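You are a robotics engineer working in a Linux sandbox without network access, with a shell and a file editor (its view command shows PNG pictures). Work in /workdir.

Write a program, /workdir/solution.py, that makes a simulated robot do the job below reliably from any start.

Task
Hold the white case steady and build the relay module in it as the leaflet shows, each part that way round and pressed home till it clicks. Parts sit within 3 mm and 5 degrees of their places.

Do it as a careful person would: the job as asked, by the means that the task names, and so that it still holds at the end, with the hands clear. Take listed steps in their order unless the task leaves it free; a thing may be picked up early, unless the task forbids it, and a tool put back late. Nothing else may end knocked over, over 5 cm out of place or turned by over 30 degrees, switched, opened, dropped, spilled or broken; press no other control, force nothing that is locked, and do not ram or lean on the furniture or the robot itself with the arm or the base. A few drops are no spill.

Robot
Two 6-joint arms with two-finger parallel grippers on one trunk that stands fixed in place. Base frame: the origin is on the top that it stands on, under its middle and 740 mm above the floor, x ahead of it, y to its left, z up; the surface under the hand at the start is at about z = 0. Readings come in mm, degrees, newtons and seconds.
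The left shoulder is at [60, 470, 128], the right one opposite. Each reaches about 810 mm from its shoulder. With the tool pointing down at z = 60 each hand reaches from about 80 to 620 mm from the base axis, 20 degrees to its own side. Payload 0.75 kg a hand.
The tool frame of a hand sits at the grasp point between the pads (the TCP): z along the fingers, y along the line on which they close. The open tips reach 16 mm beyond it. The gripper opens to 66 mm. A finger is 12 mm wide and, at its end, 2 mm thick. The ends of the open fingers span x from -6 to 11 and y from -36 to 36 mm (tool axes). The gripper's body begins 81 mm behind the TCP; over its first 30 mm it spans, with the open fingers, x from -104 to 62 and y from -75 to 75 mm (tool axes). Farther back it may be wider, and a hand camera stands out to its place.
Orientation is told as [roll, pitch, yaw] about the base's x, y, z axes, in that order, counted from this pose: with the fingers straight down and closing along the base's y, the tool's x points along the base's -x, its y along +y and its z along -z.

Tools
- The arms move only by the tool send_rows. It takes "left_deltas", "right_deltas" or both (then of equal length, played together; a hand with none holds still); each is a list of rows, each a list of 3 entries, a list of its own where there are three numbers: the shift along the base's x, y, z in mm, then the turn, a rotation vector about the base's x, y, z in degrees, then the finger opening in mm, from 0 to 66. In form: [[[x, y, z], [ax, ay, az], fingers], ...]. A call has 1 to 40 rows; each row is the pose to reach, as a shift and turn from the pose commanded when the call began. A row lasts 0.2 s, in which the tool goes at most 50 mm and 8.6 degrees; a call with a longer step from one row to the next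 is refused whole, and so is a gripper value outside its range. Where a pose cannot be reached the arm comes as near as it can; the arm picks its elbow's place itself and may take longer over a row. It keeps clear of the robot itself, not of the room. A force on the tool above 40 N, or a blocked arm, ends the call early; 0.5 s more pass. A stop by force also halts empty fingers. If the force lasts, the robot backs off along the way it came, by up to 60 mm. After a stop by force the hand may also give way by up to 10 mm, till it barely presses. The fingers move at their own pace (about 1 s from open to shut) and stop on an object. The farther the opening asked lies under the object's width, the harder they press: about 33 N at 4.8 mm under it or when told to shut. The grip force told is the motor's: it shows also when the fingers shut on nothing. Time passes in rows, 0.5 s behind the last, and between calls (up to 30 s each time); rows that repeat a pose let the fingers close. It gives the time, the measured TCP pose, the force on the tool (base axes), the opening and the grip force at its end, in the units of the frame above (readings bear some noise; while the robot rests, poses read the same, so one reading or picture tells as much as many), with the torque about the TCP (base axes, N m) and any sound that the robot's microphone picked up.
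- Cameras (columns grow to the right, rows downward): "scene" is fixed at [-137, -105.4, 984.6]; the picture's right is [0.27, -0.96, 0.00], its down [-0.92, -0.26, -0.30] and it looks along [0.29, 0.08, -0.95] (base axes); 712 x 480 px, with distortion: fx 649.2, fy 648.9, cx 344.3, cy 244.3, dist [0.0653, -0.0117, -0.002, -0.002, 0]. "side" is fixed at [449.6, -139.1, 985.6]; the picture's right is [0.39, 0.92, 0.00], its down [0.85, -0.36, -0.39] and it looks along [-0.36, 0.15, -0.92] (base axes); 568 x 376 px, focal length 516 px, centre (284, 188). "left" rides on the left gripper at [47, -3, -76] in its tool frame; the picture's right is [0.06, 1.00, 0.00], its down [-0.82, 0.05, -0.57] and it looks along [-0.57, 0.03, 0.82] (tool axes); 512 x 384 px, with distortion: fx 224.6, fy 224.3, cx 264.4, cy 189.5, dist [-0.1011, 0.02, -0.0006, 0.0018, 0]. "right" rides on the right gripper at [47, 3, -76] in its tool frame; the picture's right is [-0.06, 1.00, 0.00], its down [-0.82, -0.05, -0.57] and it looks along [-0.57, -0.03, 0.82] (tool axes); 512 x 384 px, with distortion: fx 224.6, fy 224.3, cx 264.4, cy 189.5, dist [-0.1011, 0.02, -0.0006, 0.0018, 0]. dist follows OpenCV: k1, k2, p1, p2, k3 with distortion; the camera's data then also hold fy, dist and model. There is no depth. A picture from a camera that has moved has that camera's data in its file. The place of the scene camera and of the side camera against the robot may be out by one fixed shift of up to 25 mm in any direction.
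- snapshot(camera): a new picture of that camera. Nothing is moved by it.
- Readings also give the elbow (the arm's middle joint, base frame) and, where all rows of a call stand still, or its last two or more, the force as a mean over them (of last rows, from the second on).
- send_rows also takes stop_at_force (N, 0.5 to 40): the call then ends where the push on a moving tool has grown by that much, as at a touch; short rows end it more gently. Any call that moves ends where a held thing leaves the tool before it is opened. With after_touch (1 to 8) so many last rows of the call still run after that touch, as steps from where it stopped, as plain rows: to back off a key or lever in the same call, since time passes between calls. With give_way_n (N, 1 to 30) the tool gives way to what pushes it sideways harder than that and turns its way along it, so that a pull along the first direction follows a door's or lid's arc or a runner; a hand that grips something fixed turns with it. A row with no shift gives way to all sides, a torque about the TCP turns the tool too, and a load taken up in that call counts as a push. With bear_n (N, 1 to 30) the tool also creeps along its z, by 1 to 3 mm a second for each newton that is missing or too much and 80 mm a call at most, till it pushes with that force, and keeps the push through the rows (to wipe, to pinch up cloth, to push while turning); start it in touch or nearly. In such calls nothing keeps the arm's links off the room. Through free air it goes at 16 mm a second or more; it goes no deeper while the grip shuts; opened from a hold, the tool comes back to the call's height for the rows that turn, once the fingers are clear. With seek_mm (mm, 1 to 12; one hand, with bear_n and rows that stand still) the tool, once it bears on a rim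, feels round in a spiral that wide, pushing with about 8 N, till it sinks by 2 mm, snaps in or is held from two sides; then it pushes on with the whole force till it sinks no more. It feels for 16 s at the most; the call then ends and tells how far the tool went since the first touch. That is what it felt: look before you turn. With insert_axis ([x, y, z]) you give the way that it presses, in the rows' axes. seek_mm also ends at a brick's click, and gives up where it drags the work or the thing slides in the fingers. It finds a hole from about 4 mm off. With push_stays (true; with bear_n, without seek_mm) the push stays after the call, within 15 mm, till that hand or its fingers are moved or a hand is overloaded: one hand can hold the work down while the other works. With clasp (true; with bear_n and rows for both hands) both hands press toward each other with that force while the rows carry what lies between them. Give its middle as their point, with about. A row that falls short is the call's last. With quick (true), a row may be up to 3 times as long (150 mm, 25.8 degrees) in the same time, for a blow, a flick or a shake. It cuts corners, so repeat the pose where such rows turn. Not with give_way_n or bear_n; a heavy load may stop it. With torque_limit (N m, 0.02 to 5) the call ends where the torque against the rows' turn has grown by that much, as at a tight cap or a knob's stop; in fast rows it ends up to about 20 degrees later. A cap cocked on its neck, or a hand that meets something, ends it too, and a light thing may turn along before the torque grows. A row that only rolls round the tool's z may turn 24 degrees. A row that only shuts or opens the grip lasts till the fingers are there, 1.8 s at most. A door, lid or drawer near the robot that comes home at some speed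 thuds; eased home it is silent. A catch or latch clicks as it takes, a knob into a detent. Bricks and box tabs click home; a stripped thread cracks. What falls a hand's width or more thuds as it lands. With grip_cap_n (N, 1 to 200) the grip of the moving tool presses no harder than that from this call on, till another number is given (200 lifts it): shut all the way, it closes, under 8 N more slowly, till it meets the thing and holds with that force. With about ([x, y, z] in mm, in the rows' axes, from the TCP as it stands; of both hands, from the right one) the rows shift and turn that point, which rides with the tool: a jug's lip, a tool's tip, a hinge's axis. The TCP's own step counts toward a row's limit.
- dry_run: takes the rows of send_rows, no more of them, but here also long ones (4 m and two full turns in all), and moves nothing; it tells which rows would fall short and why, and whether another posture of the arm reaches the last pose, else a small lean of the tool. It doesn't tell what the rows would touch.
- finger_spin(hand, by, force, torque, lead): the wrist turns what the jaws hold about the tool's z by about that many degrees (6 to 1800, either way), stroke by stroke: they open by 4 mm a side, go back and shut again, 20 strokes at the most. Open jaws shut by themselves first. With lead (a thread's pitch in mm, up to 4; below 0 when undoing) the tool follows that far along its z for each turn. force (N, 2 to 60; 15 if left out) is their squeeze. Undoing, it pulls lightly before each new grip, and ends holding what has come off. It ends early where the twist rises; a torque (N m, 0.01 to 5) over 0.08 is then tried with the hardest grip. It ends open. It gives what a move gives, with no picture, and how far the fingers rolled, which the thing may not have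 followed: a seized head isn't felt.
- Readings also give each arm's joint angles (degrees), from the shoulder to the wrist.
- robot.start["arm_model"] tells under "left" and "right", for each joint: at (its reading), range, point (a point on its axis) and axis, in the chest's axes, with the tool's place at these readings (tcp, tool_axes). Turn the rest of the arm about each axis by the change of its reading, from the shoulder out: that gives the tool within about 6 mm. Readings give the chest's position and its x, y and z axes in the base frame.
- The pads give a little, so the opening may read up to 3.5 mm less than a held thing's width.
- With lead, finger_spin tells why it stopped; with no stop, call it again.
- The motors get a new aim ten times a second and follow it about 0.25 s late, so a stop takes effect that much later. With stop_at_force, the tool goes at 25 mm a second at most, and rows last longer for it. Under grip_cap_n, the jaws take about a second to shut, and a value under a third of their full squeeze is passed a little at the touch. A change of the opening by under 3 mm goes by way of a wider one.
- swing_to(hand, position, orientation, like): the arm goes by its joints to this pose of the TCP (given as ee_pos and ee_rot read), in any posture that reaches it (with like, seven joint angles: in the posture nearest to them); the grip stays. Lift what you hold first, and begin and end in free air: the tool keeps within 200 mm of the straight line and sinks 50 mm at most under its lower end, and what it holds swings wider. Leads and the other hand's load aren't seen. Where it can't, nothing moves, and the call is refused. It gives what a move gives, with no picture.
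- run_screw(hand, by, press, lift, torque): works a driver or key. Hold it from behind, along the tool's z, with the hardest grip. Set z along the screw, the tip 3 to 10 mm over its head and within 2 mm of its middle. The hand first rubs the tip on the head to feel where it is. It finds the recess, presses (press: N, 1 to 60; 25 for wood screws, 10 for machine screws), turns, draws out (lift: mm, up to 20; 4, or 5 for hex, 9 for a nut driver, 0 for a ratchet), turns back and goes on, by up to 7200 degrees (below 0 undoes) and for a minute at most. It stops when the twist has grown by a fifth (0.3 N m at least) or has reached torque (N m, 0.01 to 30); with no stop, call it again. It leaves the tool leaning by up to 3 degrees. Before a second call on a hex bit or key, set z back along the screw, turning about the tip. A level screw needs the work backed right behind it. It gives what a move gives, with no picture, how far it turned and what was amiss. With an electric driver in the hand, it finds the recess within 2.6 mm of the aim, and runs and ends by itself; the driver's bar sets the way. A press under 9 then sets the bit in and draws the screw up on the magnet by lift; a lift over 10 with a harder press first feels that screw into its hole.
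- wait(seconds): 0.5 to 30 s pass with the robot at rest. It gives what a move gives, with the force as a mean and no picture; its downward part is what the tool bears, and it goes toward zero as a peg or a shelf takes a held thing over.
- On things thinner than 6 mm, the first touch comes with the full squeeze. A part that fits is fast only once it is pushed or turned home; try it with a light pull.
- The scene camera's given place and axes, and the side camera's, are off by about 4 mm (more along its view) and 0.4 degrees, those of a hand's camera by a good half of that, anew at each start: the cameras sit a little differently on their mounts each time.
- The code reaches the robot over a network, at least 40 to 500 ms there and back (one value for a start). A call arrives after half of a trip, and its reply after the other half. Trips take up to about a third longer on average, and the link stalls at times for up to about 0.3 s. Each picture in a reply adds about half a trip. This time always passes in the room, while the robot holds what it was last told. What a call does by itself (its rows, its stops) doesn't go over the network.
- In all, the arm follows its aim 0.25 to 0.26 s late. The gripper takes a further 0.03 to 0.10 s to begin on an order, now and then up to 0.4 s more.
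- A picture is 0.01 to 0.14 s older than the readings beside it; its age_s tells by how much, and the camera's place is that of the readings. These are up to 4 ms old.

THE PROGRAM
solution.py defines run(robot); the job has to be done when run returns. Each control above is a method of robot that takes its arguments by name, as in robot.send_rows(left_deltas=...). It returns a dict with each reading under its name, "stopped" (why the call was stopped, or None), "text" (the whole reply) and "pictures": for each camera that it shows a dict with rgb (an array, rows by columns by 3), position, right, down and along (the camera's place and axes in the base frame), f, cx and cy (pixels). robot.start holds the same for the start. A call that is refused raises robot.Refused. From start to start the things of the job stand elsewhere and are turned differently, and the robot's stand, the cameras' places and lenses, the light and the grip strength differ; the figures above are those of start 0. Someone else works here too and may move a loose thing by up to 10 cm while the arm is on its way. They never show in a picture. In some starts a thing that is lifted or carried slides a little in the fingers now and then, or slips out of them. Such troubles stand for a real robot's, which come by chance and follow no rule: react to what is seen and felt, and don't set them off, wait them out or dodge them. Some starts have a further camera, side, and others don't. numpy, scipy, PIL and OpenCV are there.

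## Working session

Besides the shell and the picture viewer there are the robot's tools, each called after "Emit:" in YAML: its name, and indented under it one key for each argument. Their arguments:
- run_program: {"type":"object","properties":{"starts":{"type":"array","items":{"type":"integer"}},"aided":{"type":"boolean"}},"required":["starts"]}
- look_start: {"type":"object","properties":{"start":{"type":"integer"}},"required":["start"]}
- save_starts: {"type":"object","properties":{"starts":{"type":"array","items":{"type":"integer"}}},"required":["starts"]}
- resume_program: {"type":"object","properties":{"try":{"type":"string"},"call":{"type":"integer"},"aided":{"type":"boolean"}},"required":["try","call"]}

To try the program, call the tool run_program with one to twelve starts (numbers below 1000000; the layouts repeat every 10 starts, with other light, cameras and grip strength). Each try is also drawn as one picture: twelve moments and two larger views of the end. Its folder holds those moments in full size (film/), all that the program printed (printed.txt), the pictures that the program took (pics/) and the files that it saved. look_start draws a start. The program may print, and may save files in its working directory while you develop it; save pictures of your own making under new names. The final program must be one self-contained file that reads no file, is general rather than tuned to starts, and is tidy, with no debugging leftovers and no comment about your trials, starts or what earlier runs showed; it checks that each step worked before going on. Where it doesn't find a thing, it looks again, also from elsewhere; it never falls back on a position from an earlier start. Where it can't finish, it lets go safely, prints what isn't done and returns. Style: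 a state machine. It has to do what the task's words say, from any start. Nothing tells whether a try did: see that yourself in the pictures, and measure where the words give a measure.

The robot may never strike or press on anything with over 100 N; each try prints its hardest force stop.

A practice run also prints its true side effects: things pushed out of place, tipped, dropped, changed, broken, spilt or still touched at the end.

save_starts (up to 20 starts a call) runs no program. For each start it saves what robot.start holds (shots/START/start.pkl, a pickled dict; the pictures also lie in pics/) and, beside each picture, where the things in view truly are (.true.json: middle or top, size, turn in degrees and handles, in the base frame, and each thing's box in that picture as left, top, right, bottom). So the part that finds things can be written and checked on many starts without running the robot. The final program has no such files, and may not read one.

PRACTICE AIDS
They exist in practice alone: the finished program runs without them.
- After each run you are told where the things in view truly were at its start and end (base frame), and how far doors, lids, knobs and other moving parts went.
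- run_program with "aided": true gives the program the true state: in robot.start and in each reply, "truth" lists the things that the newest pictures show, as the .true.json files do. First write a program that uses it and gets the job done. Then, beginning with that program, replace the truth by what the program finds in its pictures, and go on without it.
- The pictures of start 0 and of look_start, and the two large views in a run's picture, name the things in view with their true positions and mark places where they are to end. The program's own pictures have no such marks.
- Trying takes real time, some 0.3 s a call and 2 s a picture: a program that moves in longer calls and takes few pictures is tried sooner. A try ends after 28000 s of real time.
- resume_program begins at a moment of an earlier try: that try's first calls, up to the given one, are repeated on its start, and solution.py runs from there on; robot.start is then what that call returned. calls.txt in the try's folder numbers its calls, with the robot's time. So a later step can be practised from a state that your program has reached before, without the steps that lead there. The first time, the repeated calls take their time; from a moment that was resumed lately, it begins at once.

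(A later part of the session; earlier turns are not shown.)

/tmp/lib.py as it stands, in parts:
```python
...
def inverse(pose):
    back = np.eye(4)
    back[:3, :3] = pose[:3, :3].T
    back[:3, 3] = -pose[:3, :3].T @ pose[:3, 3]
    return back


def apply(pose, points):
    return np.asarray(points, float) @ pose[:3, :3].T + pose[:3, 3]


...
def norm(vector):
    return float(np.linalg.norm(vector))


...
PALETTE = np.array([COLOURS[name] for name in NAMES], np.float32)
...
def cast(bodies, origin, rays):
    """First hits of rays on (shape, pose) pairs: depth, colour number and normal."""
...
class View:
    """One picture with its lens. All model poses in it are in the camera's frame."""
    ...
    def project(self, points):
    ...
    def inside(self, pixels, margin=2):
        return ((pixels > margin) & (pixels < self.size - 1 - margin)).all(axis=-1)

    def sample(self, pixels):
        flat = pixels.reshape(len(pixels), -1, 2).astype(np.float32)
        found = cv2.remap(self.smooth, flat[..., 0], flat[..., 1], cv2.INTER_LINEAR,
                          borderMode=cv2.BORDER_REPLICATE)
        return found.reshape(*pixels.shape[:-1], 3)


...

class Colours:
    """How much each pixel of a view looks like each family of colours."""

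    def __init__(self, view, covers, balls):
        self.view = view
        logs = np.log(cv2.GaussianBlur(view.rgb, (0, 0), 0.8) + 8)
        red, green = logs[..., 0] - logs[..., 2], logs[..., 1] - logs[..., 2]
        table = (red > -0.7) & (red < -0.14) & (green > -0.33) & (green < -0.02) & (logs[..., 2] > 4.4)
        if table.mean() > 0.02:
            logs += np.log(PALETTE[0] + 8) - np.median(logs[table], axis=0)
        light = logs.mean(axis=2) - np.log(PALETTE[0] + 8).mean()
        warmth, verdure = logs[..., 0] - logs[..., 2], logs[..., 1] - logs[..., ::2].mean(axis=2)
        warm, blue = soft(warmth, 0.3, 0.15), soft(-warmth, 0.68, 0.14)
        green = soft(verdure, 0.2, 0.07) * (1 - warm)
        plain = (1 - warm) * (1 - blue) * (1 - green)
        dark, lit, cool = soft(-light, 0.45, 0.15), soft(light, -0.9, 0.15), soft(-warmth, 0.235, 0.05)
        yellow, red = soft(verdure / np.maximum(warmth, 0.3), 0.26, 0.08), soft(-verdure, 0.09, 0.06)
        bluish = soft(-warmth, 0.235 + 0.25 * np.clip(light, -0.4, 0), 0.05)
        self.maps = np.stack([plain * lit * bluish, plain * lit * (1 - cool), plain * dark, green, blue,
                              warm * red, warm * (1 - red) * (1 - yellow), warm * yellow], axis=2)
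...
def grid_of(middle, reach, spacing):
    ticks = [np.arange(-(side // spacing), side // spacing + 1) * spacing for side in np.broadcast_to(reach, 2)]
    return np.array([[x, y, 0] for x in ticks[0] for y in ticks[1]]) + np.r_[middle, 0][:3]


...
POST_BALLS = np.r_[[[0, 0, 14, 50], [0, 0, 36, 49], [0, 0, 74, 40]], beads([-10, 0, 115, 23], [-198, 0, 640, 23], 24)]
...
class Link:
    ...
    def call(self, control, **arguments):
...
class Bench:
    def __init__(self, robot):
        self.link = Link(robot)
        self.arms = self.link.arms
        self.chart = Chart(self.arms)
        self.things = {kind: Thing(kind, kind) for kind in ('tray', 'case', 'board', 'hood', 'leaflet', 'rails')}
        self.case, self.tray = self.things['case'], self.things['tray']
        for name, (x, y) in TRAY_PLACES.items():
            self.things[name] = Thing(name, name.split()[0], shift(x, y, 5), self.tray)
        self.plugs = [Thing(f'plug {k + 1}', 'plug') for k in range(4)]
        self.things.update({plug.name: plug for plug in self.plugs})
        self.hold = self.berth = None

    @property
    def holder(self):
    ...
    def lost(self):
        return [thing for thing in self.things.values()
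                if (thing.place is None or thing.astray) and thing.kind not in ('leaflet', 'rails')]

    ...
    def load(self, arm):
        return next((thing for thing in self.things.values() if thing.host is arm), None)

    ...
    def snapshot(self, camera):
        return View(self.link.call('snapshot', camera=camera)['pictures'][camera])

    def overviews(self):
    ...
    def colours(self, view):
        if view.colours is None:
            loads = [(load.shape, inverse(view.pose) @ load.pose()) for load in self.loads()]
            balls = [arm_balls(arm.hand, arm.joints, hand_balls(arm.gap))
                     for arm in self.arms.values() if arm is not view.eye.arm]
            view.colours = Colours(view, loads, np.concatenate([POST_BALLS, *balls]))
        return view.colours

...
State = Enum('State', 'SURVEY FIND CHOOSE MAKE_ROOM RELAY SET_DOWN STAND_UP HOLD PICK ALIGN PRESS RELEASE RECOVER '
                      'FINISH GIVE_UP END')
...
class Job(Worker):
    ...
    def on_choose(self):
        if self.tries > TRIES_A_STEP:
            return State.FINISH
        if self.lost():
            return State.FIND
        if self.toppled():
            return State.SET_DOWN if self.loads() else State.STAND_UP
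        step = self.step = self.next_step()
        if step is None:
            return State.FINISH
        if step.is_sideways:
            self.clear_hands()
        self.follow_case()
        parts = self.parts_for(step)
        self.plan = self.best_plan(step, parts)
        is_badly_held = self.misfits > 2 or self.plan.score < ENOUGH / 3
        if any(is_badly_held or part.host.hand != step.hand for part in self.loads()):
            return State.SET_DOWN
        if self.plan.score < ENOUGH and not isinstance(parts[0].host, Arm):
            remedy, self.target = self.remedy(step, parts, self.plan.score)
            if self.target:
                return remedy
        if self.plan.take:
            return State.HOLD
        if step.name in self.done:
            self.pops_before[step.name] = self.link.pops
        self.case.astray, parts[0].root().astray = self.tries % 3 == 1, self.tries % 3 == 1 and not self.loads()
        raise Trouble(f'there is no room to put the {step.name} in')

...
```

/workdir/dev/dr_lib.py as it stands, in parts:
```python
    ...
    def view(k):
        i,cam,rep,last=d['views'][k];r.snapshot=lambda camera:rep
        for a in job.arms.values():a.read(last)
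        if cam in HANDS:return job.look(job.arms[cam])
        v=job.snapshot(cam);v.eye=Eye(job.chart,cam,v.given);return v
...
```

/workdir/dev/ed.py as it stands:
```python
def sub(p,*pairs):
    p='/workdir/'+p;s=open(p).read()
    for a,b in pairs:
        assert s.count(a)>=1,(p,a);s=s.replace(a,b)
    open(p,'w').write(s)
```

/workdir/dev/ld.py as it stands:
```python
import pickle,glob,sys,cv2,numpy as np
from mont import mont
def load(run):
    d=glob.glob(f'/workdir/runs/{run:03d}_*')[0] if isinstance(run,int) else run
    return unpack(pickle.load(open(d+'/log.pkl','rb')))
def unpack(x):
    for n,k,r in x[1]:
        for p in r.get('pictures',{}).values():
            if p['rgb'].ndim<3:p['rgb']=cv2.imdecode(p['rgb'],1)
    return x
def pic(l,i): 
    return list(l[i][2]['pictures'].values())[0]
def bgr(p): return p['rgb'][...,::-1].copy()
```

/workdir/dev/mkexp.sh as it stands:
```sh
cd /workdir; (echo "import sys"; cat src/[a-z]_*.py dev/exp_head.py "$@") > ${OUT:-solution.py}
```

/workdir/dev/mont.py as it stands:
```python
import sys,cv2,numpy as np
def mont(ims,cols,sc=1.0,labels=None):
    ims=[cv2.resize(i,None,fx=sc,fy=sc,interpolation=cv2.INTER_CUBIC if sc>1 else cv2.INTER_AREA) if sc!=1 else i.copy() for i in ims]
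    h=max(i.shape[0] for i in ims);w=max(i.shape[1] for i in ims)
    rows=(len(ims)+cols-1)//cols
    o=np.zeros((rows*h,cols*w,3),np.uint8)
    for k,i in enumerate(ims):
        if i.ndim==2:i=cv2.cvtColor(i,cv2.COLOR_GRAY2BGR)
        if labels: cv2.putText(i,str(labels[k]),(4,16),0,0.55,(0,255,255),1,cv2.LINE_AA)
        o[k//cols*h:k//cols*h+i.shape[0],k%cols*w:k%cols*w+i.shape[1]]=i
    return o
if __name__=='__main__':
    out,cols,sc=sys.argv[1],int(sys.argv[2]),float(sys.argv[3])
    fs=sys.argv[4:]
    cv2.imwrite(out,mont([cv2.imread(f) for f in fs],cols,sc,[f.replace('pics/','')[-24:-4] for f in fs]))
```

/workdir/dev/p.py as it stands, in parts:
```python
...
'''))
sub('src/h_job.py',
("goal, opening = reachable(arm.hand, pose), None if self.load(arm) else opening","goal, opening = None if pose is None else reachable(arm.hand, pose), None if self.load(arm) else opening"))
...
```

```bash
cd /workdir/dev && cat ed.py; cat ../src/f_arm.py | sed -n 1,70p; cat ../src/g_world.py
```

```text
def sub(p,*pairs):
    p='/workdir/'+p;s=open(p).read()
    for a,b in pairs:
        assert s.count(a)>=1,(p,a);s=s.replace(a,b)
    open(p,'w').write(s)
# ----------------------------------------------------------------------------
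# Moving: each joint sticks until its aim is beyond a band round where it stands.
# ----------------------------------------------------------------------------

USUAL_DROOP = np.array([0, -0.5, 0.2, 0, 0, 0])
STIFFNESS = np.array([2.7, 4.6, 4.8, 1.1, 2.5, 0.28])  # N m a degree
NO_FORCE = np.zeros(3)
BORNE = 15.0  # N upward: more than the joints' friction can feign


def bend(hand, joints, force, point=None):
    """How far the joints give under a force at the pads, or at a point of what they hold."""
    pose = tcp_at(hand, joints)
    lever = ((pose @ PAD)[:3, 3] if point is None else point) - pose[:3, 3]
    return jacobian(hand, joints).T @ np.r_[np.degrees(force), np.cross(lever, force)] / 1000 / STIFFNESS


class Trouble(Exception):
    """A step did not go as it should."""


class Blocked(Trouble):
    """An arm could not go where it was to go."""


class Arm:
    """One arm. Its joints and pose are what it reads, put right by the joints' offsets; its aim is as sent."""

    def __init__(self, hand, link):
        self.hand, self.link = hand, link
        self.opening, self.offsets, self.droop = OPEN, np.zeros(6), USUAL_DROOP
        self.given_mount = self.mount = None
        self.read(link.reply)
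        self.aim, self.adrift = self.read_pose, True

    @property
    def joints(self):
        return self.reading + self.offsets

    @property
    def pose(self):
        return tcp_at(self.hand, self.joints)

    def read(self, reply):
        pose = shift(*reply[self.hand + '_ee_pos'])
        pose[:3, :3] = Rotation.from_euler('xyz', reply[self.hand + '_ee_rot'], degrees=True).as_matrix()
        self.reading = np.delete(np.array(reply[self.hand + '_joint angles'], float), 2)
        self.read_pose = pose @ FINGERS_DOWN
        rates, error = jacobian(self.hand, self.reading), step_between(tcp_at(self.hand, self.reading), self.read_pose)
        self.reading += np.linalg.solve(rates.T @ rates + 2 * np.eye(6), rates.T @ error)
        self.gap = reply[self.hand + '_opening']
        self.force = np.array(reply.get(self.hand + '_mean force', reply[self.hand + '_contact_force']))

    def solve(self, pose):
        return joints_for(self.hand, pose, self.reading)

    def band(self):
        """Half the friction band of each joint; the shoulder's grows with the arm's reach."""
        _, fore, wrist, _ = links(self.hand, self.joints)
        reach = sum(norm((frame[:3, 3] - shoulder(self.hand))[:2]) for frame in (fore, wrist)) / 600
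        return np.array([0.12, 0.42 + 0.5 * reach, 0.34, 0.12, 0.12, 0.1])

    def lead(self):
        """How far each joint's aim is ahead of it."""
        aimed = self.solve(self.aim)
        return self.droop.copy() if aimed is None else wrapped(aimed - self.reading)

    def play(self, poses, opening=None, free=True, heading=None, **options):
        """Sends the aim through poses, one a row."""
        if opening is not None:
# ----------------------------------------------------------------------------
# The chart: things stand upright on the table and stay put, so their sightings
# tell both where they are and how far the joints and the fixed cameras are off.
# ----------------------------------------------------------------------------

JOINT_DOUBT = [1.5, 1.0, 1.0, 1.5, 2.2, 2.5]
CAMERA_DOUBT = [4, 4, 4, 0.4, 0.4, 0.4]
SOURCES = ('left', 'right', 'scene', 'side')
DOUBTS = np.r_[JOINT_DOUBT, JOINT_DOUBT, CAMERA_DOUBT, CAMERA_DOUBT, 14, 14, 14]


class Sighting:
    """The pose of a thing in one view."""

    def __init__(self, view, in_camera):
        self.eye, self.in_camera = view.eye, in_camera
        self.rates = np.stack([step_between(self.pose(), self.eye.pose(0.1 * nudge) @ in_camera) / 0.1
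                               for nudge in np.eye(len(self.eye.unknowns))], axis=1)

    def pose(self):
        return self.eye.pose() @ self.in_camera


class Eye:
    """Where a camera was when it took a picture, by the chart as it stands."""

    def __init__(self, chart, source, given, arm=None):
        self.chart, self.source, self.given, self.arm = chart, source, given, arm
        self.reading = arm.reading if arm else None
        first = 6 * SOURCES.index(source)
        self.unknowns = list(range(first, first + 6)) + ([] if arm else [24, 25, 26])

    def pose(self, nudge=0.0):
        errors = self.chart.errors[self.unknowns] + nudge
        if self.arm:
            return tcp_at(self.source, self.reading + errors) @ self.arm.mount
        return shift(*errors[6:]) @ self.given @ from_twist(errors[:6])


@dataclass
class Site:
    """One stay of a thing on the table."""
    pose: np.ndarray
    size: float
    sightings: list


class Chart:
    def __init__(self, arms):
        self.arms, self.errors, self.sites = arms, np.zeros(len(DOUBTS)), []

    def confirm(self, thing, sighting):
        """Takes in a sighting that agrees with a thing's site, instead of older ones from much the same posture."""
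        eye, site, cost = sighting.eye, thing.site, self.improve()
        errors, poses, older = self.errors.copy(), [other.pose.copy() for other in self.sites], site.sightings
        site.sightings = [sighting] + older
        self.improve()
        agrees = self.improve() < cost + 30
        if agrees:
            site.sightings = [sighting] + [old for old in older if old.eye.source != eye.source
                                           or (eye.arm and np.abs(old.eye.reading - eye.reading).max() > 15)]
        else:
            self.errors, site.sightings = errors, older
            for other, pose in zip(self.sites, poses):
                other.pose[:] = pose
        self.improve()
        return agrees

    def add(self, thing, sighting):
        """Takes in any sighting; where it does not agree, the thing gets a new site."""
        if thing.site is None or not self.confirm(thing, sighting):
            pose = sighting.pose()
            thing.put(None, upright(*pose[:2, 3], thing.floor, yaw_of(pose)))
            thing.site = Site(thing.place, norm(thing.shape.high - thing.shape.low), [sighting])
            self.sites.append(thing.site)
            self.improve()

    def equations(self, site, sighting):
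        """A sighting's misfit, and its change with the errors and with the site, all in units of doubt."""
        eye, seen = sighting.eye, sighting.pose()
        ray = seen[:3, 3] - eye.pose()[:3, 3]
        smallness = norm(ray) / site.size
        along = np.outer(unit(ray), unit(ray))
        weight = np.diag([0, 0, 0, 1 / (0.8 + smallness), 1 / (0.8 + smallness), 1 / (0.8 + 0.2 * smallness)])
        weight[:3, :3] = (np.eye(3) - along) / 2.5 + along / (2.5 + 0.005 * smallness * norm(ray))
        return weight @ step_between(site.pose, seen), weight @ sighting.rates, -weight[:, [0, 1, 5]]

    def improve(self):
        """One step of least squares; gives the misfit that is left."""
        count = len(DOUBTS) + 3 * len(self.sites)
        rows, sides = [np.eye(len(DOUBTS), count) / DOUBTS[:, None]], [-self.errors / DOUBTS]
        for k, site in enumerate(self.sites):
            for sighting in site.sightings:
                misfit, by_errors, by_site = self.equations(site, sighting)
                rows.append(np.zeros((6, count)))
                rows[-1][:, sighting.eye.unknowns] = by_errors
                rows[-1][:, len(DOUBTS) + 3 * k:len(DOUBTS) + 3 * k + 3] = by_site
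                sides.append(-misfit)
        rows, sides = np.concatenate(rows), np.concatenate(sides)
        change = np.linalg.lstsq(rows, sides, rcond=None)[0]
        self.errors += change[:len(DOUBTS)]
        for site, (x, y, yaw) in zip(self.sites, change[len(DOUBTS):].reshape(-1, 3)):
            site.pose[:] = stepped(site.pose, np.array([x, y, 0, 0, 0, yaw]))
        for k, hand in enumerate(HANDS):
            self.arms[hand].offsets = self.errors[6 * k:6 * k + 6].copy()
        return norm(rows @ change - sides) ** 2
```

```bash
cd /workdir/dev && cat > q.py <<'E'
from replay import *
def table_tint(view):
    spots = apply(inverse(view.given), grid_of((170, 0), (150, 380), 10))
    pixels = view.project(spots[spots[:, 2] > 0.7 * np.linalg.norm(spots[:, :2], axis=1)])
    logs = np.log(view.sample(pixels[view.inside(pixels)][None])[0] + 8)
    logs = logs[logs[:, 2] > 4.2]
    return np.percentile(logs[:, :2] - logs[:, 2:], 35, axis=0),len(logs)
np.set_printoptions(precision=2)
for d in sorted(glob.glob('/workdir/runs/058*'))+sorted(glob.glob('/workdir/runs/056*')):
    s,l=pickle.load(open(d+'/log.pkl','rb'));out=d[-7:]
    for cam in('scene','left','right'):
        P=[r['pictures'][cam] for n,k,r in l if n=='snapshot' and k['camera']==cam][:40]
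        T=[]
        for p in P:
            p['rgb']=cv2.imdecode(p['rgb'],1)
            try:T.append(table_tint(View(p)))
            except Exception:pass
        if not T:continue
        A=np.array([t[0] for t in T])
        out+=f' | {cam} {A[0]} n{T[0][1]} all {np.percentile(A[:,0],[0,25,50,75,100])}'
    print(out)
E
timeout 500 python q.py 2>&1 | tail -70
```

```text
tart100 | scene [-0.29 -0.11] n2105 all [-0.29 -0.29 -0.29 -0.29 -0.29] | left [-0.27 -0.11] n950 all [-0.3  -0.29 -0.28 -0.28 -0.03] | right [-0.31 -0.11] n1091 all [-0.32 -0.31 -0.31 -0.31 -0.3 ]
tart101 | scene [-0.23 -0.05] n2278 all [-0.23 -0.23 -0.23 -0.23 -0.23] | left [-0.21 -0.04] n904 all [-0.25 -0.24 -0.22 -0.18 -0.  ] | right [-0.2  -0.04] n1083 all [-0.22 -0.22 -0.21 -0.2  -0.19]
tart102 | scene [-0.16 -0.03] n2212 all [-0.16 -0.16 -0.16 -0.16 -0.16] | left [-0.06  0.02] n950 all [-0.1  -0.08 -0.08 -0.07 -0.05] | right [-0.25 -0.07] n1125 all [-0.26 -0.25 -0.25 -0.25 -0.24]
tart103 | scene [-0.19 -0.06] n2204 all [-0.2  -0.2  -0.2  -0.2  -0.19] | left [-0.15 -0.03] n997 all [-0.2  -0.18 -0.18 -0.14  0.04] | right [-0.26 -0.08] n1271 all [-0.28 -0.27 -0.27 -0.26 -0.25]
tart104 | scene [-0.22 -0.07] n2088 all [-0.22 -0.22 -0.22 -0.22 -0.22] | left [-0.22 -0.06] n908 all [-0.24 -0.24 -0.23 -0.22 -0.14] | right [-0.18 -0.04] n1029 all [-0.19 -0.18 -0.18 -0.18 -0.16]
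tart105 | scene [-0.27 -0.08] n2193 all [-0.27 -0.27 -0.27 -0.27 -0.27] | left [-0.25 -0.08] n922 all [-0.28 -0.27 -0.26 -0.24 -0.01] | right [-0.28 -0.09] n1208 all [-0.29 -0.29 -0.28 -0.27 -0.15]
tart106 | scene [-0.29 -0.09] n2230 all [-0.29 -0.29 -0.29 -0.29 -0.29] | left [-0.27 -0.09] n941 all [-0.29 -0.28 -0.28 -0.27 -0.23] | right [-0.31 -0.1 ] n1094 all [-0.33 -0.32 -0.32 -0.31 -0.3 ]
tart107 | scene [-0.22 -0.06] n2048 all [-0.22 -0.22 -0.22 -0.22 -0.22] | left [-0.32 -0.1 ] n872 all [-0.36 -0.34 -0.33 -0.31 -0.15] | right [-0.24 -0.08] n1138 all [-0.27 -0.26 -0.25 -0.24 -0.2 ]
tart108 | scene [-0.26 -0.08] n1877 all [-0.26 -0.26 -0.26 -0.26 -0.26] | left [-0.27 -0.08] n881 all [-0.3  -0.29 -0.27 -0.25 -0.03] | right [-0.26 -0.08] n1097 all [-0.28 -0.27 -0.26 -0.26 -0.25]
tart109 | scene [-0.32 -0.11] n2008 all [-0.32 -0.32 -0.32 -0.32 -0.32] | left [-0.3  -0.09] n970 all [-0.33 -0.32 -0.31 -0.3  -0.22] | right [-0.32 -0.11] n1055 all [-0.35 -0.34 -0.33 -0.32 -0.31]
start90 | scene [-0.26 -0.08] n2217 all [-0.26 -0.26 -0.26 -0.26 -0.26] | left [-0.31 -0.09] n944 all [-0.31 -0.31 -0.31 -0.31 -0.31] | right [-0.17 -0.04] n1172 all [-0.17 -0.17 -0.17 -0.17 -0.17]
start91 | scene [-0.21 -0.06] n2230 all [-0.22 -0.22 -0.21 -0.21 -0.21] | left [-0.19 -0.05] n846 all [-0.23 -0.21 -0.21 -0.19 -0.15] | right [-0.25 -0.06] n1139 all [-0.27 -0.26 -0.25 -0.25 -0.24]
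start92 | scene [-0.28 -0.1 ] n1864 all [-0.28 -0.28 -0.28 -0.28 -0.28] | left [-0.21 -0.07] n990 all [-0.21 -0.21 -0.21 -0.21 -0.21] | right [-0.22 -0.07] n1076 all [-0.22 -0.22 -0.22 -0.22 -0.22]
start93 | scene [-0.29 -0.1 ] n2316 all [-0.29 -0.29 -0.29 -0.29 -0.29] | left [-0.3  -0.12] n981 all [-0.33 -0.31 -0.3  -0.29 -0.09] | right [-0.29 -0.1 ] n1201 all [-0.31 -0.3  -0.3  -0.3  -0.28]
start94 | scene [-0.22 -0.06] n2126 all [-0.22 -0.22 -0.22 -0.22 -0.22] | left [-0.2  -0.06] n856 all [-0.23 -0.22 -0.21 -0.2  -0.14] | right [-0.3 -0.1] n1086 all [-0.32 -0.31 -0.31 -0.31 -0.29]
start95 | scene [-0.29 -0.1 ] n2294 all [-0.3  -0.3  -0.3  -0.3  -0.29] | left [-0.28 -0.1 ] n910 all [-0.31 -0.3  -0.28 -0.24 -0.06] | right [-0.33 -0.12] n1274 all [-0.35 -0.34 -0.33 -0.33 -0.32]
start96 | scene [-0.19 -0.05] n2310 all [-0.19 -0.19 -0.19 -0.19 -0.19] | left [-0.25 -0.07] n1030 all [-0.28 -0.26 -0.25 -0.24 -0.01] | right [-0.26 -0.07] n1124 all [-0.27 -0.27 -0.26 -0.26 -0.24]
start97 | scene [-0.23 -0.06] n2215 all [-0.23 -0.23 -0.23 -0.23 -0.23] | left [-0.24 -0.08] n865 all [-0.27 -0.26 -0.25 -0.24 -0.22] | right [-0.26 -0.07] n1148 all [-0.29 -0.28 -0.27 -0.26 -0.25]
start98 | scene [-0.29 -0.09] n2138 all [-0.3  -0.3  -0.3  -0.3  -0.29] | left [-0.24 -0.08] n900 all [-0.28 -0.26 -0.24 -0.21  0.  ] | right [-0.16 -0.04] n1039 all [-0.19 -0.19 -0.18 -0.17 -0.16]
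start99 | scene [-0.26 -0.1 ] n2295 all [-0.26 -0.26 -0.26 -0.26 -0.26] | left [-0.23 -0.1 ] n812 all [-0.27 -0.26 -0.26 -0.24 -0.05] | right [-0.2  -0.08] n1115 all [-0.23 -0.22 -0.2  -0.19 -0.18]
```

```bash
cd /workdir/dev && python - <<'E'
from ed import sub
sub('src/d_wsearch.py',
('''class Colours:
    """How much each pixel of a view looks like each family of colours."""

    def __init__(self, view, covers, balls):
        self.view = view
        logs = np.log(cv2.GaussianBlur(view.rgb, (0, 0), 0.8) + 8)
        red, green = logs[..., 0] - logs[..., 2], logs[..., 1] - logs[..., 2]
        table = (red > -0.7) & (red < -0.14) & (green > -0.33) & (green < -0.02) & (logs[..., 2] > 4.4)
        if table.mean() > 0.02:
            logs += np.log(PALETTE[0] + 8) - np.median(logs[table], axis=0)
        light = logs.mean(axis=2) - np.log(PALETTE[0] + 8).mean()
''','''def table_colour(view):
    """The logarithm of the table's colour in a wide view, which tells the camera's colour cast."""
    spots = apply(inverse(view.given), grid_of((170, 0), (150, 380), 10))
    pixels = view.project(spots[spots[:, 2] > 0.7 * np.linalg.norm(spots[:, :2], axis=1)])
    logs = np.log(view.sample(pixels[view.inside(pixels)]) + 8)
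    logs = logs[logs[:, 2] > np.percentile(logs[:, 2], 90) - 0.9]
    return np.percentile(logs - logs[:, 2:], 35, axis=0) + np.median(logs[:, 2])


class Colours:
    """How much each pixel of a view looks like each family of colours."""

    def __init__(self, view, usual_table, covers, balls):
        self.view = view
        logs = np.log(cv2.GaussianBlur(view.rgb, (0, 0), 0.8) + 8) - usual_table
        red, green = logs[..., 0] - logs[..., 2], logs[..., 1] - logs[..., 2]
        table = (red > -0.4) & (red < 0.11) & (green > -0.24) & (green < 0.06) & (logs[..., 2] > -0.65)
        if table.mean() > 0.02:
            logs -= np.median(logs[table], axis=0)
        light = logs.mean(axis=2)
        logs += np.log(PALETTE[0] + 8)
'''))
sub('src/h_job.py',
('''        self.hold = self.berth = None
''','''        self.hold = self.berth = None
        self.table_colours = {}
'''),
('''        return View(self.link.call('snapshot', camera=camera)['pictures'][camera])
''','''        view = View(self.link.call('snapshot', camera=camera)['pictures'][camera])
        if camera not in self.table_colours:
            self.table_colours[camera] = table_colour(view)
        return view
'''),
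('''            view.colours = Colours(view, loads, np.concatenate([POST_BALLS, *balls]))
''','''            usual_table = self.table_colours[view.eye.source]
            view.colours = Colours(view, usual_table, loads, np.concatenate([POST_BALLS, *balls]))
'''))
sub('src/k_job.py',
('''            return State.FINISH
        if self.lost():
''','''            return State.FINISH
        if any(arm.mount is None for arm in self.arms.values()):
            return State.SURVEY
        if self.lost():
'''))
E
OUT=/tmp/lib.py sh mkexp.sh; ls
```

```text
aimfit.py
aims.py
c_models.py
dimfit.py
dims.json
dims.py
dr_lib.py
dr_make.py
dr_t.py
drops.pkl
e1.py
e10.py
e11.py
e2.py
e20.py
e21.py
e22.py
e23.py
e24.py
e25.py
e26.py
e27.py
e28.py
e29.py
e3.py
e30.py
e31.py
e32.py
e33.py
e34.py
e4.py
e5.py
e6.py
e7.py
e8.py
e9.py
e_arm_old.py
ed.py
exp_head.py
fb_c.py
fb_lib.py
fb_make.py
fb_s.py
fit_fingers.py
hp.py
hp_make.py
ikdata.py
ikfit.py
ikfit2.py
items.py
jerr.py
jl.py
keep.py
kin0.py
lag.py
ld.py
leads.py
lib0.py
mkexp.sh
mkfinal.py
models.py
mont.py
p.py
plan_lib.py
plan_test.py
plot.py
probe_fit.py
prs.py
pt.py
q.py
q2.py
replay.py
resume.py
search_test.py
seat.py
seat2.py
sh.py
snd.py
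st2.py
stats.py
stiff.py
t.py
tr_make.py
unused.py
vz.py
```

```bash
cd /workdir && awk '/hunt 239/{f=1} f{print; n++} n>45{exit}' runs/058_start106/trace.txt | cut -c1-170; sed -n 236,262p runs/058_start106/calls.txt | cut -c1-150;  cat src/j_work.py
```

```text
hunt 239 fuse [ 103.6 -124.4] (0, None, array([ 110.5, -123.8,   13.8])) []
 chart [-0.8  0.2  0.1 -0.5  3.5 -1.9  0.9  0.2  0.   0.6 -1.2 -1.3] [  7.8 -11.5  -0.6] [('tray', 236, -233, -88), ('case', 182, 32, -66), ('hood', 190, 259, -120), ('le
CK 239 (239) CHOOSE fuse 473s
  ! 240 ['every row is in reach']
  ! 241 ['every row is in reach']
  ! 242 ['every row is in reach']
  ! 243 ['every row is in reach']
  ! 244 ['every row is in reach']
  ! 245 ['every row is in reach']
  ! 246 ['every row is in reach']
  ! 247 ['every row is in reach']
  ! 248 ['every row is in reach']
  ! 249 ['every row is in reach']
  ! 250 ['every row is in reach']
  ! 251 ['every row is in reach']
  ! 252 ['every row is in reach']
  ! 253 ['every row is in reach']
  ! 254 ['every row is in reach']
  ! 255 ['every row is in reach']
  ! 256 ['every row is in reach']
  ! 257 ['every row is in reach']
  ! 258 ['every row is in reach']
  ! 259 ['every row is in reach']
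  ! 260 ['every row is in reach']
  ! 261 ['every row is in reach']
  ! 262 ['every row is in reach']
  ! 263 ['every row is in reach']
  ! 264 ['every row is in reach']
  ! 265 ['every row is in reach']
  ! 266 ['every row is in reach']
  ! 267 ['every row is in reach']
  ! 268 ['every row is in reach']
  ! 269 ['every row is in reach']
  ! 270 ['every row is in reach']
  ! 271 ['every row is in reach']
  ! 272 ['every row is in reach']
  ! 273 ['every row is in reach']
  ! 274 ['every row is in reach']
  ! 275 ['every row is in reach']
  ! 276 ['every row is in reach']
  ! 277 ['every row is in reach']
  ! 278 ['every row is in reach']
  ! 279 ['every row is in reach']
  ! 280 ['every row is in reach']
  ! 281 ['every row is in reach']
  ! 282 ['every row is in reach']
236 393.6 s send_rows
237 393.7 s snapshot
238 399.6 s send_rows
239 399.8 s snapshot
240 402.2 s dry_run
241 402.3 s dry_run
242 402.6 s dry_run
243 402.7 s dry_run
244 403.0 s dry_run
245 403.1 s dry_run
246 403.9 s dry_run
247 404.0 s dry_run
248 404.1 s dry_run
249 404.3 s dry_run
250 404.4 s dry_run
251 404.6 s dry_run
252 404.7 s dry_run
253 404.8 s dry_run
254 405.0 s dry_run
255 405.1 s dry_run
256 405.3 s dry_run
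257 405.4 s dry_run
258 405.6 s dry_run
259 405.7 s dry_run
260 405.9 s dry_run
261 406.0 s dry_run
262 406.2 s dry_run
# ----------------------------------------------------------------------------
# The handwork: taking hold, lining up, pressing home and letting go.
# ----------------------------------------------------------------------------

SEEK_PUSH = 16


def squared(place, planned):
    """A place in the hand, as the pads correct it: centred between them, and flat on both."""
    x, _, z, _, pitch, _ = to_twist(inverse(PAD) @ place @ inverse(planned) @ PAD)
    return PAD @ shift(x, 0, z) @ turn(y=pitch) @ inverse(PAD) @ planned


class Worker(Planner):
    def sight(self, arm, thing, grasp):
        """Looks at a thing that the hand is about to grasp, and makes sure that it still lies there."""
        root, planned = thing.root(), thing.pose()
        self.go(arm, viewpoint(planned @ grasp))
        self.spot(self.look(arm), root)
        if norm(step_between(planned, thing.pose())) > 15:
            raise Moved(root)

    def grasp(self, option):
        """Shuts the fingers on a thing, by sight."""
        arm, thing, grip, grasp = self.arms[option.hand], option.thing, option.grip, option.grasp
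        self.latest, thing.held_by = option, grip
        self.sight(arm, thing, grasp)
        height = thing.shape.high[2] - grip.tips_z + 7
        arm.slide(above(thing.pose(arm) @ grasp, height), grip.opening)
        for _ in range(3):
            view, expected = self.look(arm), thing.pose(arm)
            self.track(view, thing.root(), NEAR, CLEAR_FIT)
            if thing.host:
                self.track(view, thing, STEADY)
            arm.settle(above(thing.pose(arm) @ grasp, height), 1.5, tries=2)
            if norm(step_between(expected, thing.pose(arm))[:3]) < 5:
                break
        arm.slide(above(thing.pose(arm) @ grasp, 1.0), speed=8)
        arm.settle(thing.pose(arm) @ grasp, 0.8, tries=3)
        arm.check(arm.grip(0))
        if not grip.is_met_by(arm.gap):
            self.let_go(arm, grip)
            raise Missing(thing)

    def let_go(self, arm, grip):
        arm.relax()
        arm.grip(grip.opening)
        arm.rise(STANDOFF)

    def hold_case(self, hold):
        self.grasp(hold)
        self.hold = hold

    def free_case(self):
        hold, self.hold = self.hold, None
        if hold:
            self.let_go(self.arms[hold.hand], hold.grip)

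    def draw(self, hold, place):
        """Draws a thing that the fingers hold over the table, and lets go of it."""
        arm, thing = self.arms[hold.hand], hold.thing
        grasp = inverse(thing.pose()) @ arm.pose
        goal = place @ grasp
        arm.slide(goal, speed=4, free=False)
        for _ in range(3):
            lag = step_between(arm.pose, goal) * [1, 1, 0, 0, 0, 1]
            arm.aim_at(stepped(arm.aim, 0.7 * lag), speed=3, rest=1, free=False)
        reached = arm.pose @ inverse(grasp)
        thing.put(None, upright(*reached[:2, 3], 0, yaw_of(reached)))
        self.let_go(arm, hold.grip)
        self.spot(self.look(arm), thing)

    def pick(self, take):
        arm, part = self.arms[take.hand], take.thing
        self.grasp(take)
        part.put(arm, squared(inverse(arm.pose) @ part.pose(arm), inverse(take.grasp)))
        arm.slide(above(arm.pose, 12), speed=5)
        self.leave(arm, STANDOFF - 12)
        self.watch(self.look(arm), part, JUST_TAKEN)

    def lay(self, part, host, place):
        """Sets a held part down, on the table or on another thing."""
        arm = part.host

        def goal(height):
            return above((host.pose(arm) if host else np.eye(4)) @ place @ inverse(part.place), height)

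        self.go(arm, goal(STANDOFF))
        view = self.look(arm)
        self.watch(view, part)
        if host:
            self.spot(view, host.root())
        arm.slide(goal(7))
        arm.settle(goal(6), 1.5, tries=2)
        arm.slide(goal(-2), speed=3, free=False)
        part.put(host, place)
        part.floor = 0.0
        self.let_go(arm, part.held_by)

    def aligned(self, step, part, gap):
        """The tool's pose with the held part so far short of its home."""
        return above(self.case.pose(part.host), -0.6 * step.is_sideways) @ step.short_of_home(gap) @ inverse(part.place)

    def offset(self, step, part):
        """Where the held part is from its home: along the way in, across it, and turned."""
        error = step_between(step.home, inverse(self.case.pose(part.host)) @ part.pose())
        along = error[:3] @ step.axis
        return -along, error[:3] - along * step.axis, error[3:]

    def push_axis(self, step):
        return self.case.pose(self.arms[step.hand])[:3, :3] @ step.axis

    def preview(self, step, grasp):
        """Sights the case with the empty hand, from where it will hold a part that hides it."""
        arm, before = self.arms[step.hand], step.short_of_home(step.depth + 3) @ grasp
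        self.go(arm, above(self.case.pose() @ before, 40))
        self.spot(self.look(arm), self.case)
        arm.slide(above(self.case.pose(arm) @ before, 12))
        self.track(self.look(arm), self.case, NEAR)

    def keep_in_sight(self, step, part):
        """Follows the held part, and the case as far as the part leaves it in sight."""
        view = self.look(part.host)
        self.watch(view, part)
        if not step.hides_case:
            return self.track(view, self.case, STEADY)
        found = self.measure(view, self.case, STEADY)
        if found.count > 60 and found.support > GOOD_FIT:
            self.note(view, self.case, found, charted=False)

    def line_up(self, step, part):
        arm = part.host
        self.go(arm, above(self.aligned(step, part, step.depth + 8), 35))
        view, held = self.look(arm), part.place
        self.watch(view, part, enough=0.72)
        if norm(step_between(held, part.place)) > 8:
            raise Trouble(f'the {part.name} has slid in the fingers')
        if not step.hides_case:
            self.spot(view, self.case)
        self.close_in(step, part, 10)

    def close_in(self, step, part, speed):
        """Brings a held part to just before the rim of its place, by sight."""
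        arm = part.host
        arm.slide(self.aligned(step, part, step.depth + 8), speed=speed)
        for tolerance in (0.7, 0.7, 0.7, 0.9, 0.9, 1.2, 1.2, 1.6):
            self.keep_in_sight(step, part)
            gap, across, turned = self.offset(step, part)
            if gap < step.depth + 4.5 and norm(across) < tolerance and norm(turned) < 1.5 * tolerance:
                return
            arm.settle(self.aligned(step, part, step.depth + 3), 0.5, self.push_axis(step), tries=3)
        raise Trouble(f'the {part.name} would not line up')

    def press_down(self, step, part, has_clicked):
        """Presses a part that is lined up; where it sits on a rim, the hand feels round for the way in."""
        arm, axis, is_out = part.host, self.push_axis(step), self.offset(step, part)[0] > 3
        with suppress(Blocked):
            if is_out:
                arm.slide(self.aligned(step, part, 1.0), speed=3, free=False)
            for push in DOWN_PUSHES:
                if has_clicked() or (push > DOWN_PUSHES[0] and self.offset(step, part)[0] > step.depth - 2):
                    break
                aim = arm.aim_to_push(self.aligned(step, part, 0), push * axis)
                arm.check(arm.aim_at(aim, speed=4, rest=1, free=False))
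        if is_out and not has_clicked():
            arm.play([arm.aim] * 3, free=False, bear_n=SEEK_PUSH, seek_mm=4, insert_axis=axis.tolist())

    def enter(self, step, part):
        """Sets a plug's nose into its header; where it comes in too high or too low, draws it back and aims again."""
        for again in range(3):
            if again:
                self.close_in(step, part, 4)
            part.host.slide(self.aligned(step, part, 5.0), speed=3, free=False)
            self.keep_in_sight(step, part)
            gap, across, _ = self.offset(step, part)
            if gap < 5.5 or abs(across[2] + 0.4) < 1.6:
                break

    def press_sideways(self, step, part, has_clicked):
        """Pushes a plug in, ever harder, while the other hand pushes back as hard."""
        arm, holder = part.host, self.holder
        if self.offset(step, part)[0] > 6:
            self.enter(step, part)
        stand, first = holder.joints, self.case.pose(arm)
        for push in PLUG_PUSHES:
            gap, across, turned = self.offset(step, part)
            is_off = norm(across) > 4 or norm(turned) > 6 or (gap > 5.5 and abs(across[2] + 0.3) > 2.5)
            if has_clicked() or is_off or norm(step_between(first, self.case.pose(arm))) > 18:
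                break
            force = push * self.push_axis(step)
            self.link.ramp({arm: arm.aim_to_push(self.aligned(step, part, max(gap - 2, 0)), force + 0.7 * DOWN),
                            holder: holder.aim_to_stand(stand, -force, part.pose()[:3, 3])}, rest=2)
            self.keep_in_sight(step, part)
        self.link.ramp({arm: arm.aim_to_stand(arm.joints), holder: holder.aim_to_stand(holder.joints)}, speed=8)
        self.keep_in_sight(step, part)

    def looks_seated(self, arm, step, part):
        """Looks whether a part that was let go sits in its place."""
        view = self.look(arm)
        self.track(view, self.case, NEAR)
        found = self.measure(view, part, CLOSE)
        error = step_between(self.case.pose(arm) @ step.home, found.seen)
        return found.support < GOOD_FIT or (norm(error[:3]) < 3 and norm(error[3:]) < 5)

    def is_near_home(self, step, part, margin):
        if self.case.place is None or part.kind != step.kind or part.face:
            return False
        gap, across, _ = self.offset(step, part)
        return -margin < gap < step.depth + margin / 2 and norm(across) < margin

    def draw_out(self, step, part):
        """Draws a part back along its way in; one that sticks fast is left where it is."""
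        arm, axis = part.host, (part.pose() @ inverse(step.home))[:3, :3] @ step.axis
        goal = shift(*axis * (self.offset(step, part)[0] - step.depth - 14)) @ arm.pose
        with suppress(Blocked):
            arm.slide(goal, speed=4, free=False)
            arm.settle(goal, 2.0, tries=3)
        with suppress(Missing):
            self.keep_in_sight(step, part)
        gap = self.offset(step, part)[0]
        if gap < min(step.depth - 2, 5) and self.is_near_home(step, part, 4):
            part.put(self.case, step.short_of_home(max(gap, 0)))

    def retreat(self, arm, step):
        """Takes a hand away from whatever it touches."""
        arm.relax()
        if self.load(arm) and self.is_near_home(step, self.load(arm), 25):
            self.draw_out(step, self.load(arm))
        if not self.load(arm):
            arm.relax()
            arm.grip(min(arm.gap + 14, OPEN))
        self.leave(arm, min(STANDOFF, 130 - arm.pose[2, 3]))
```

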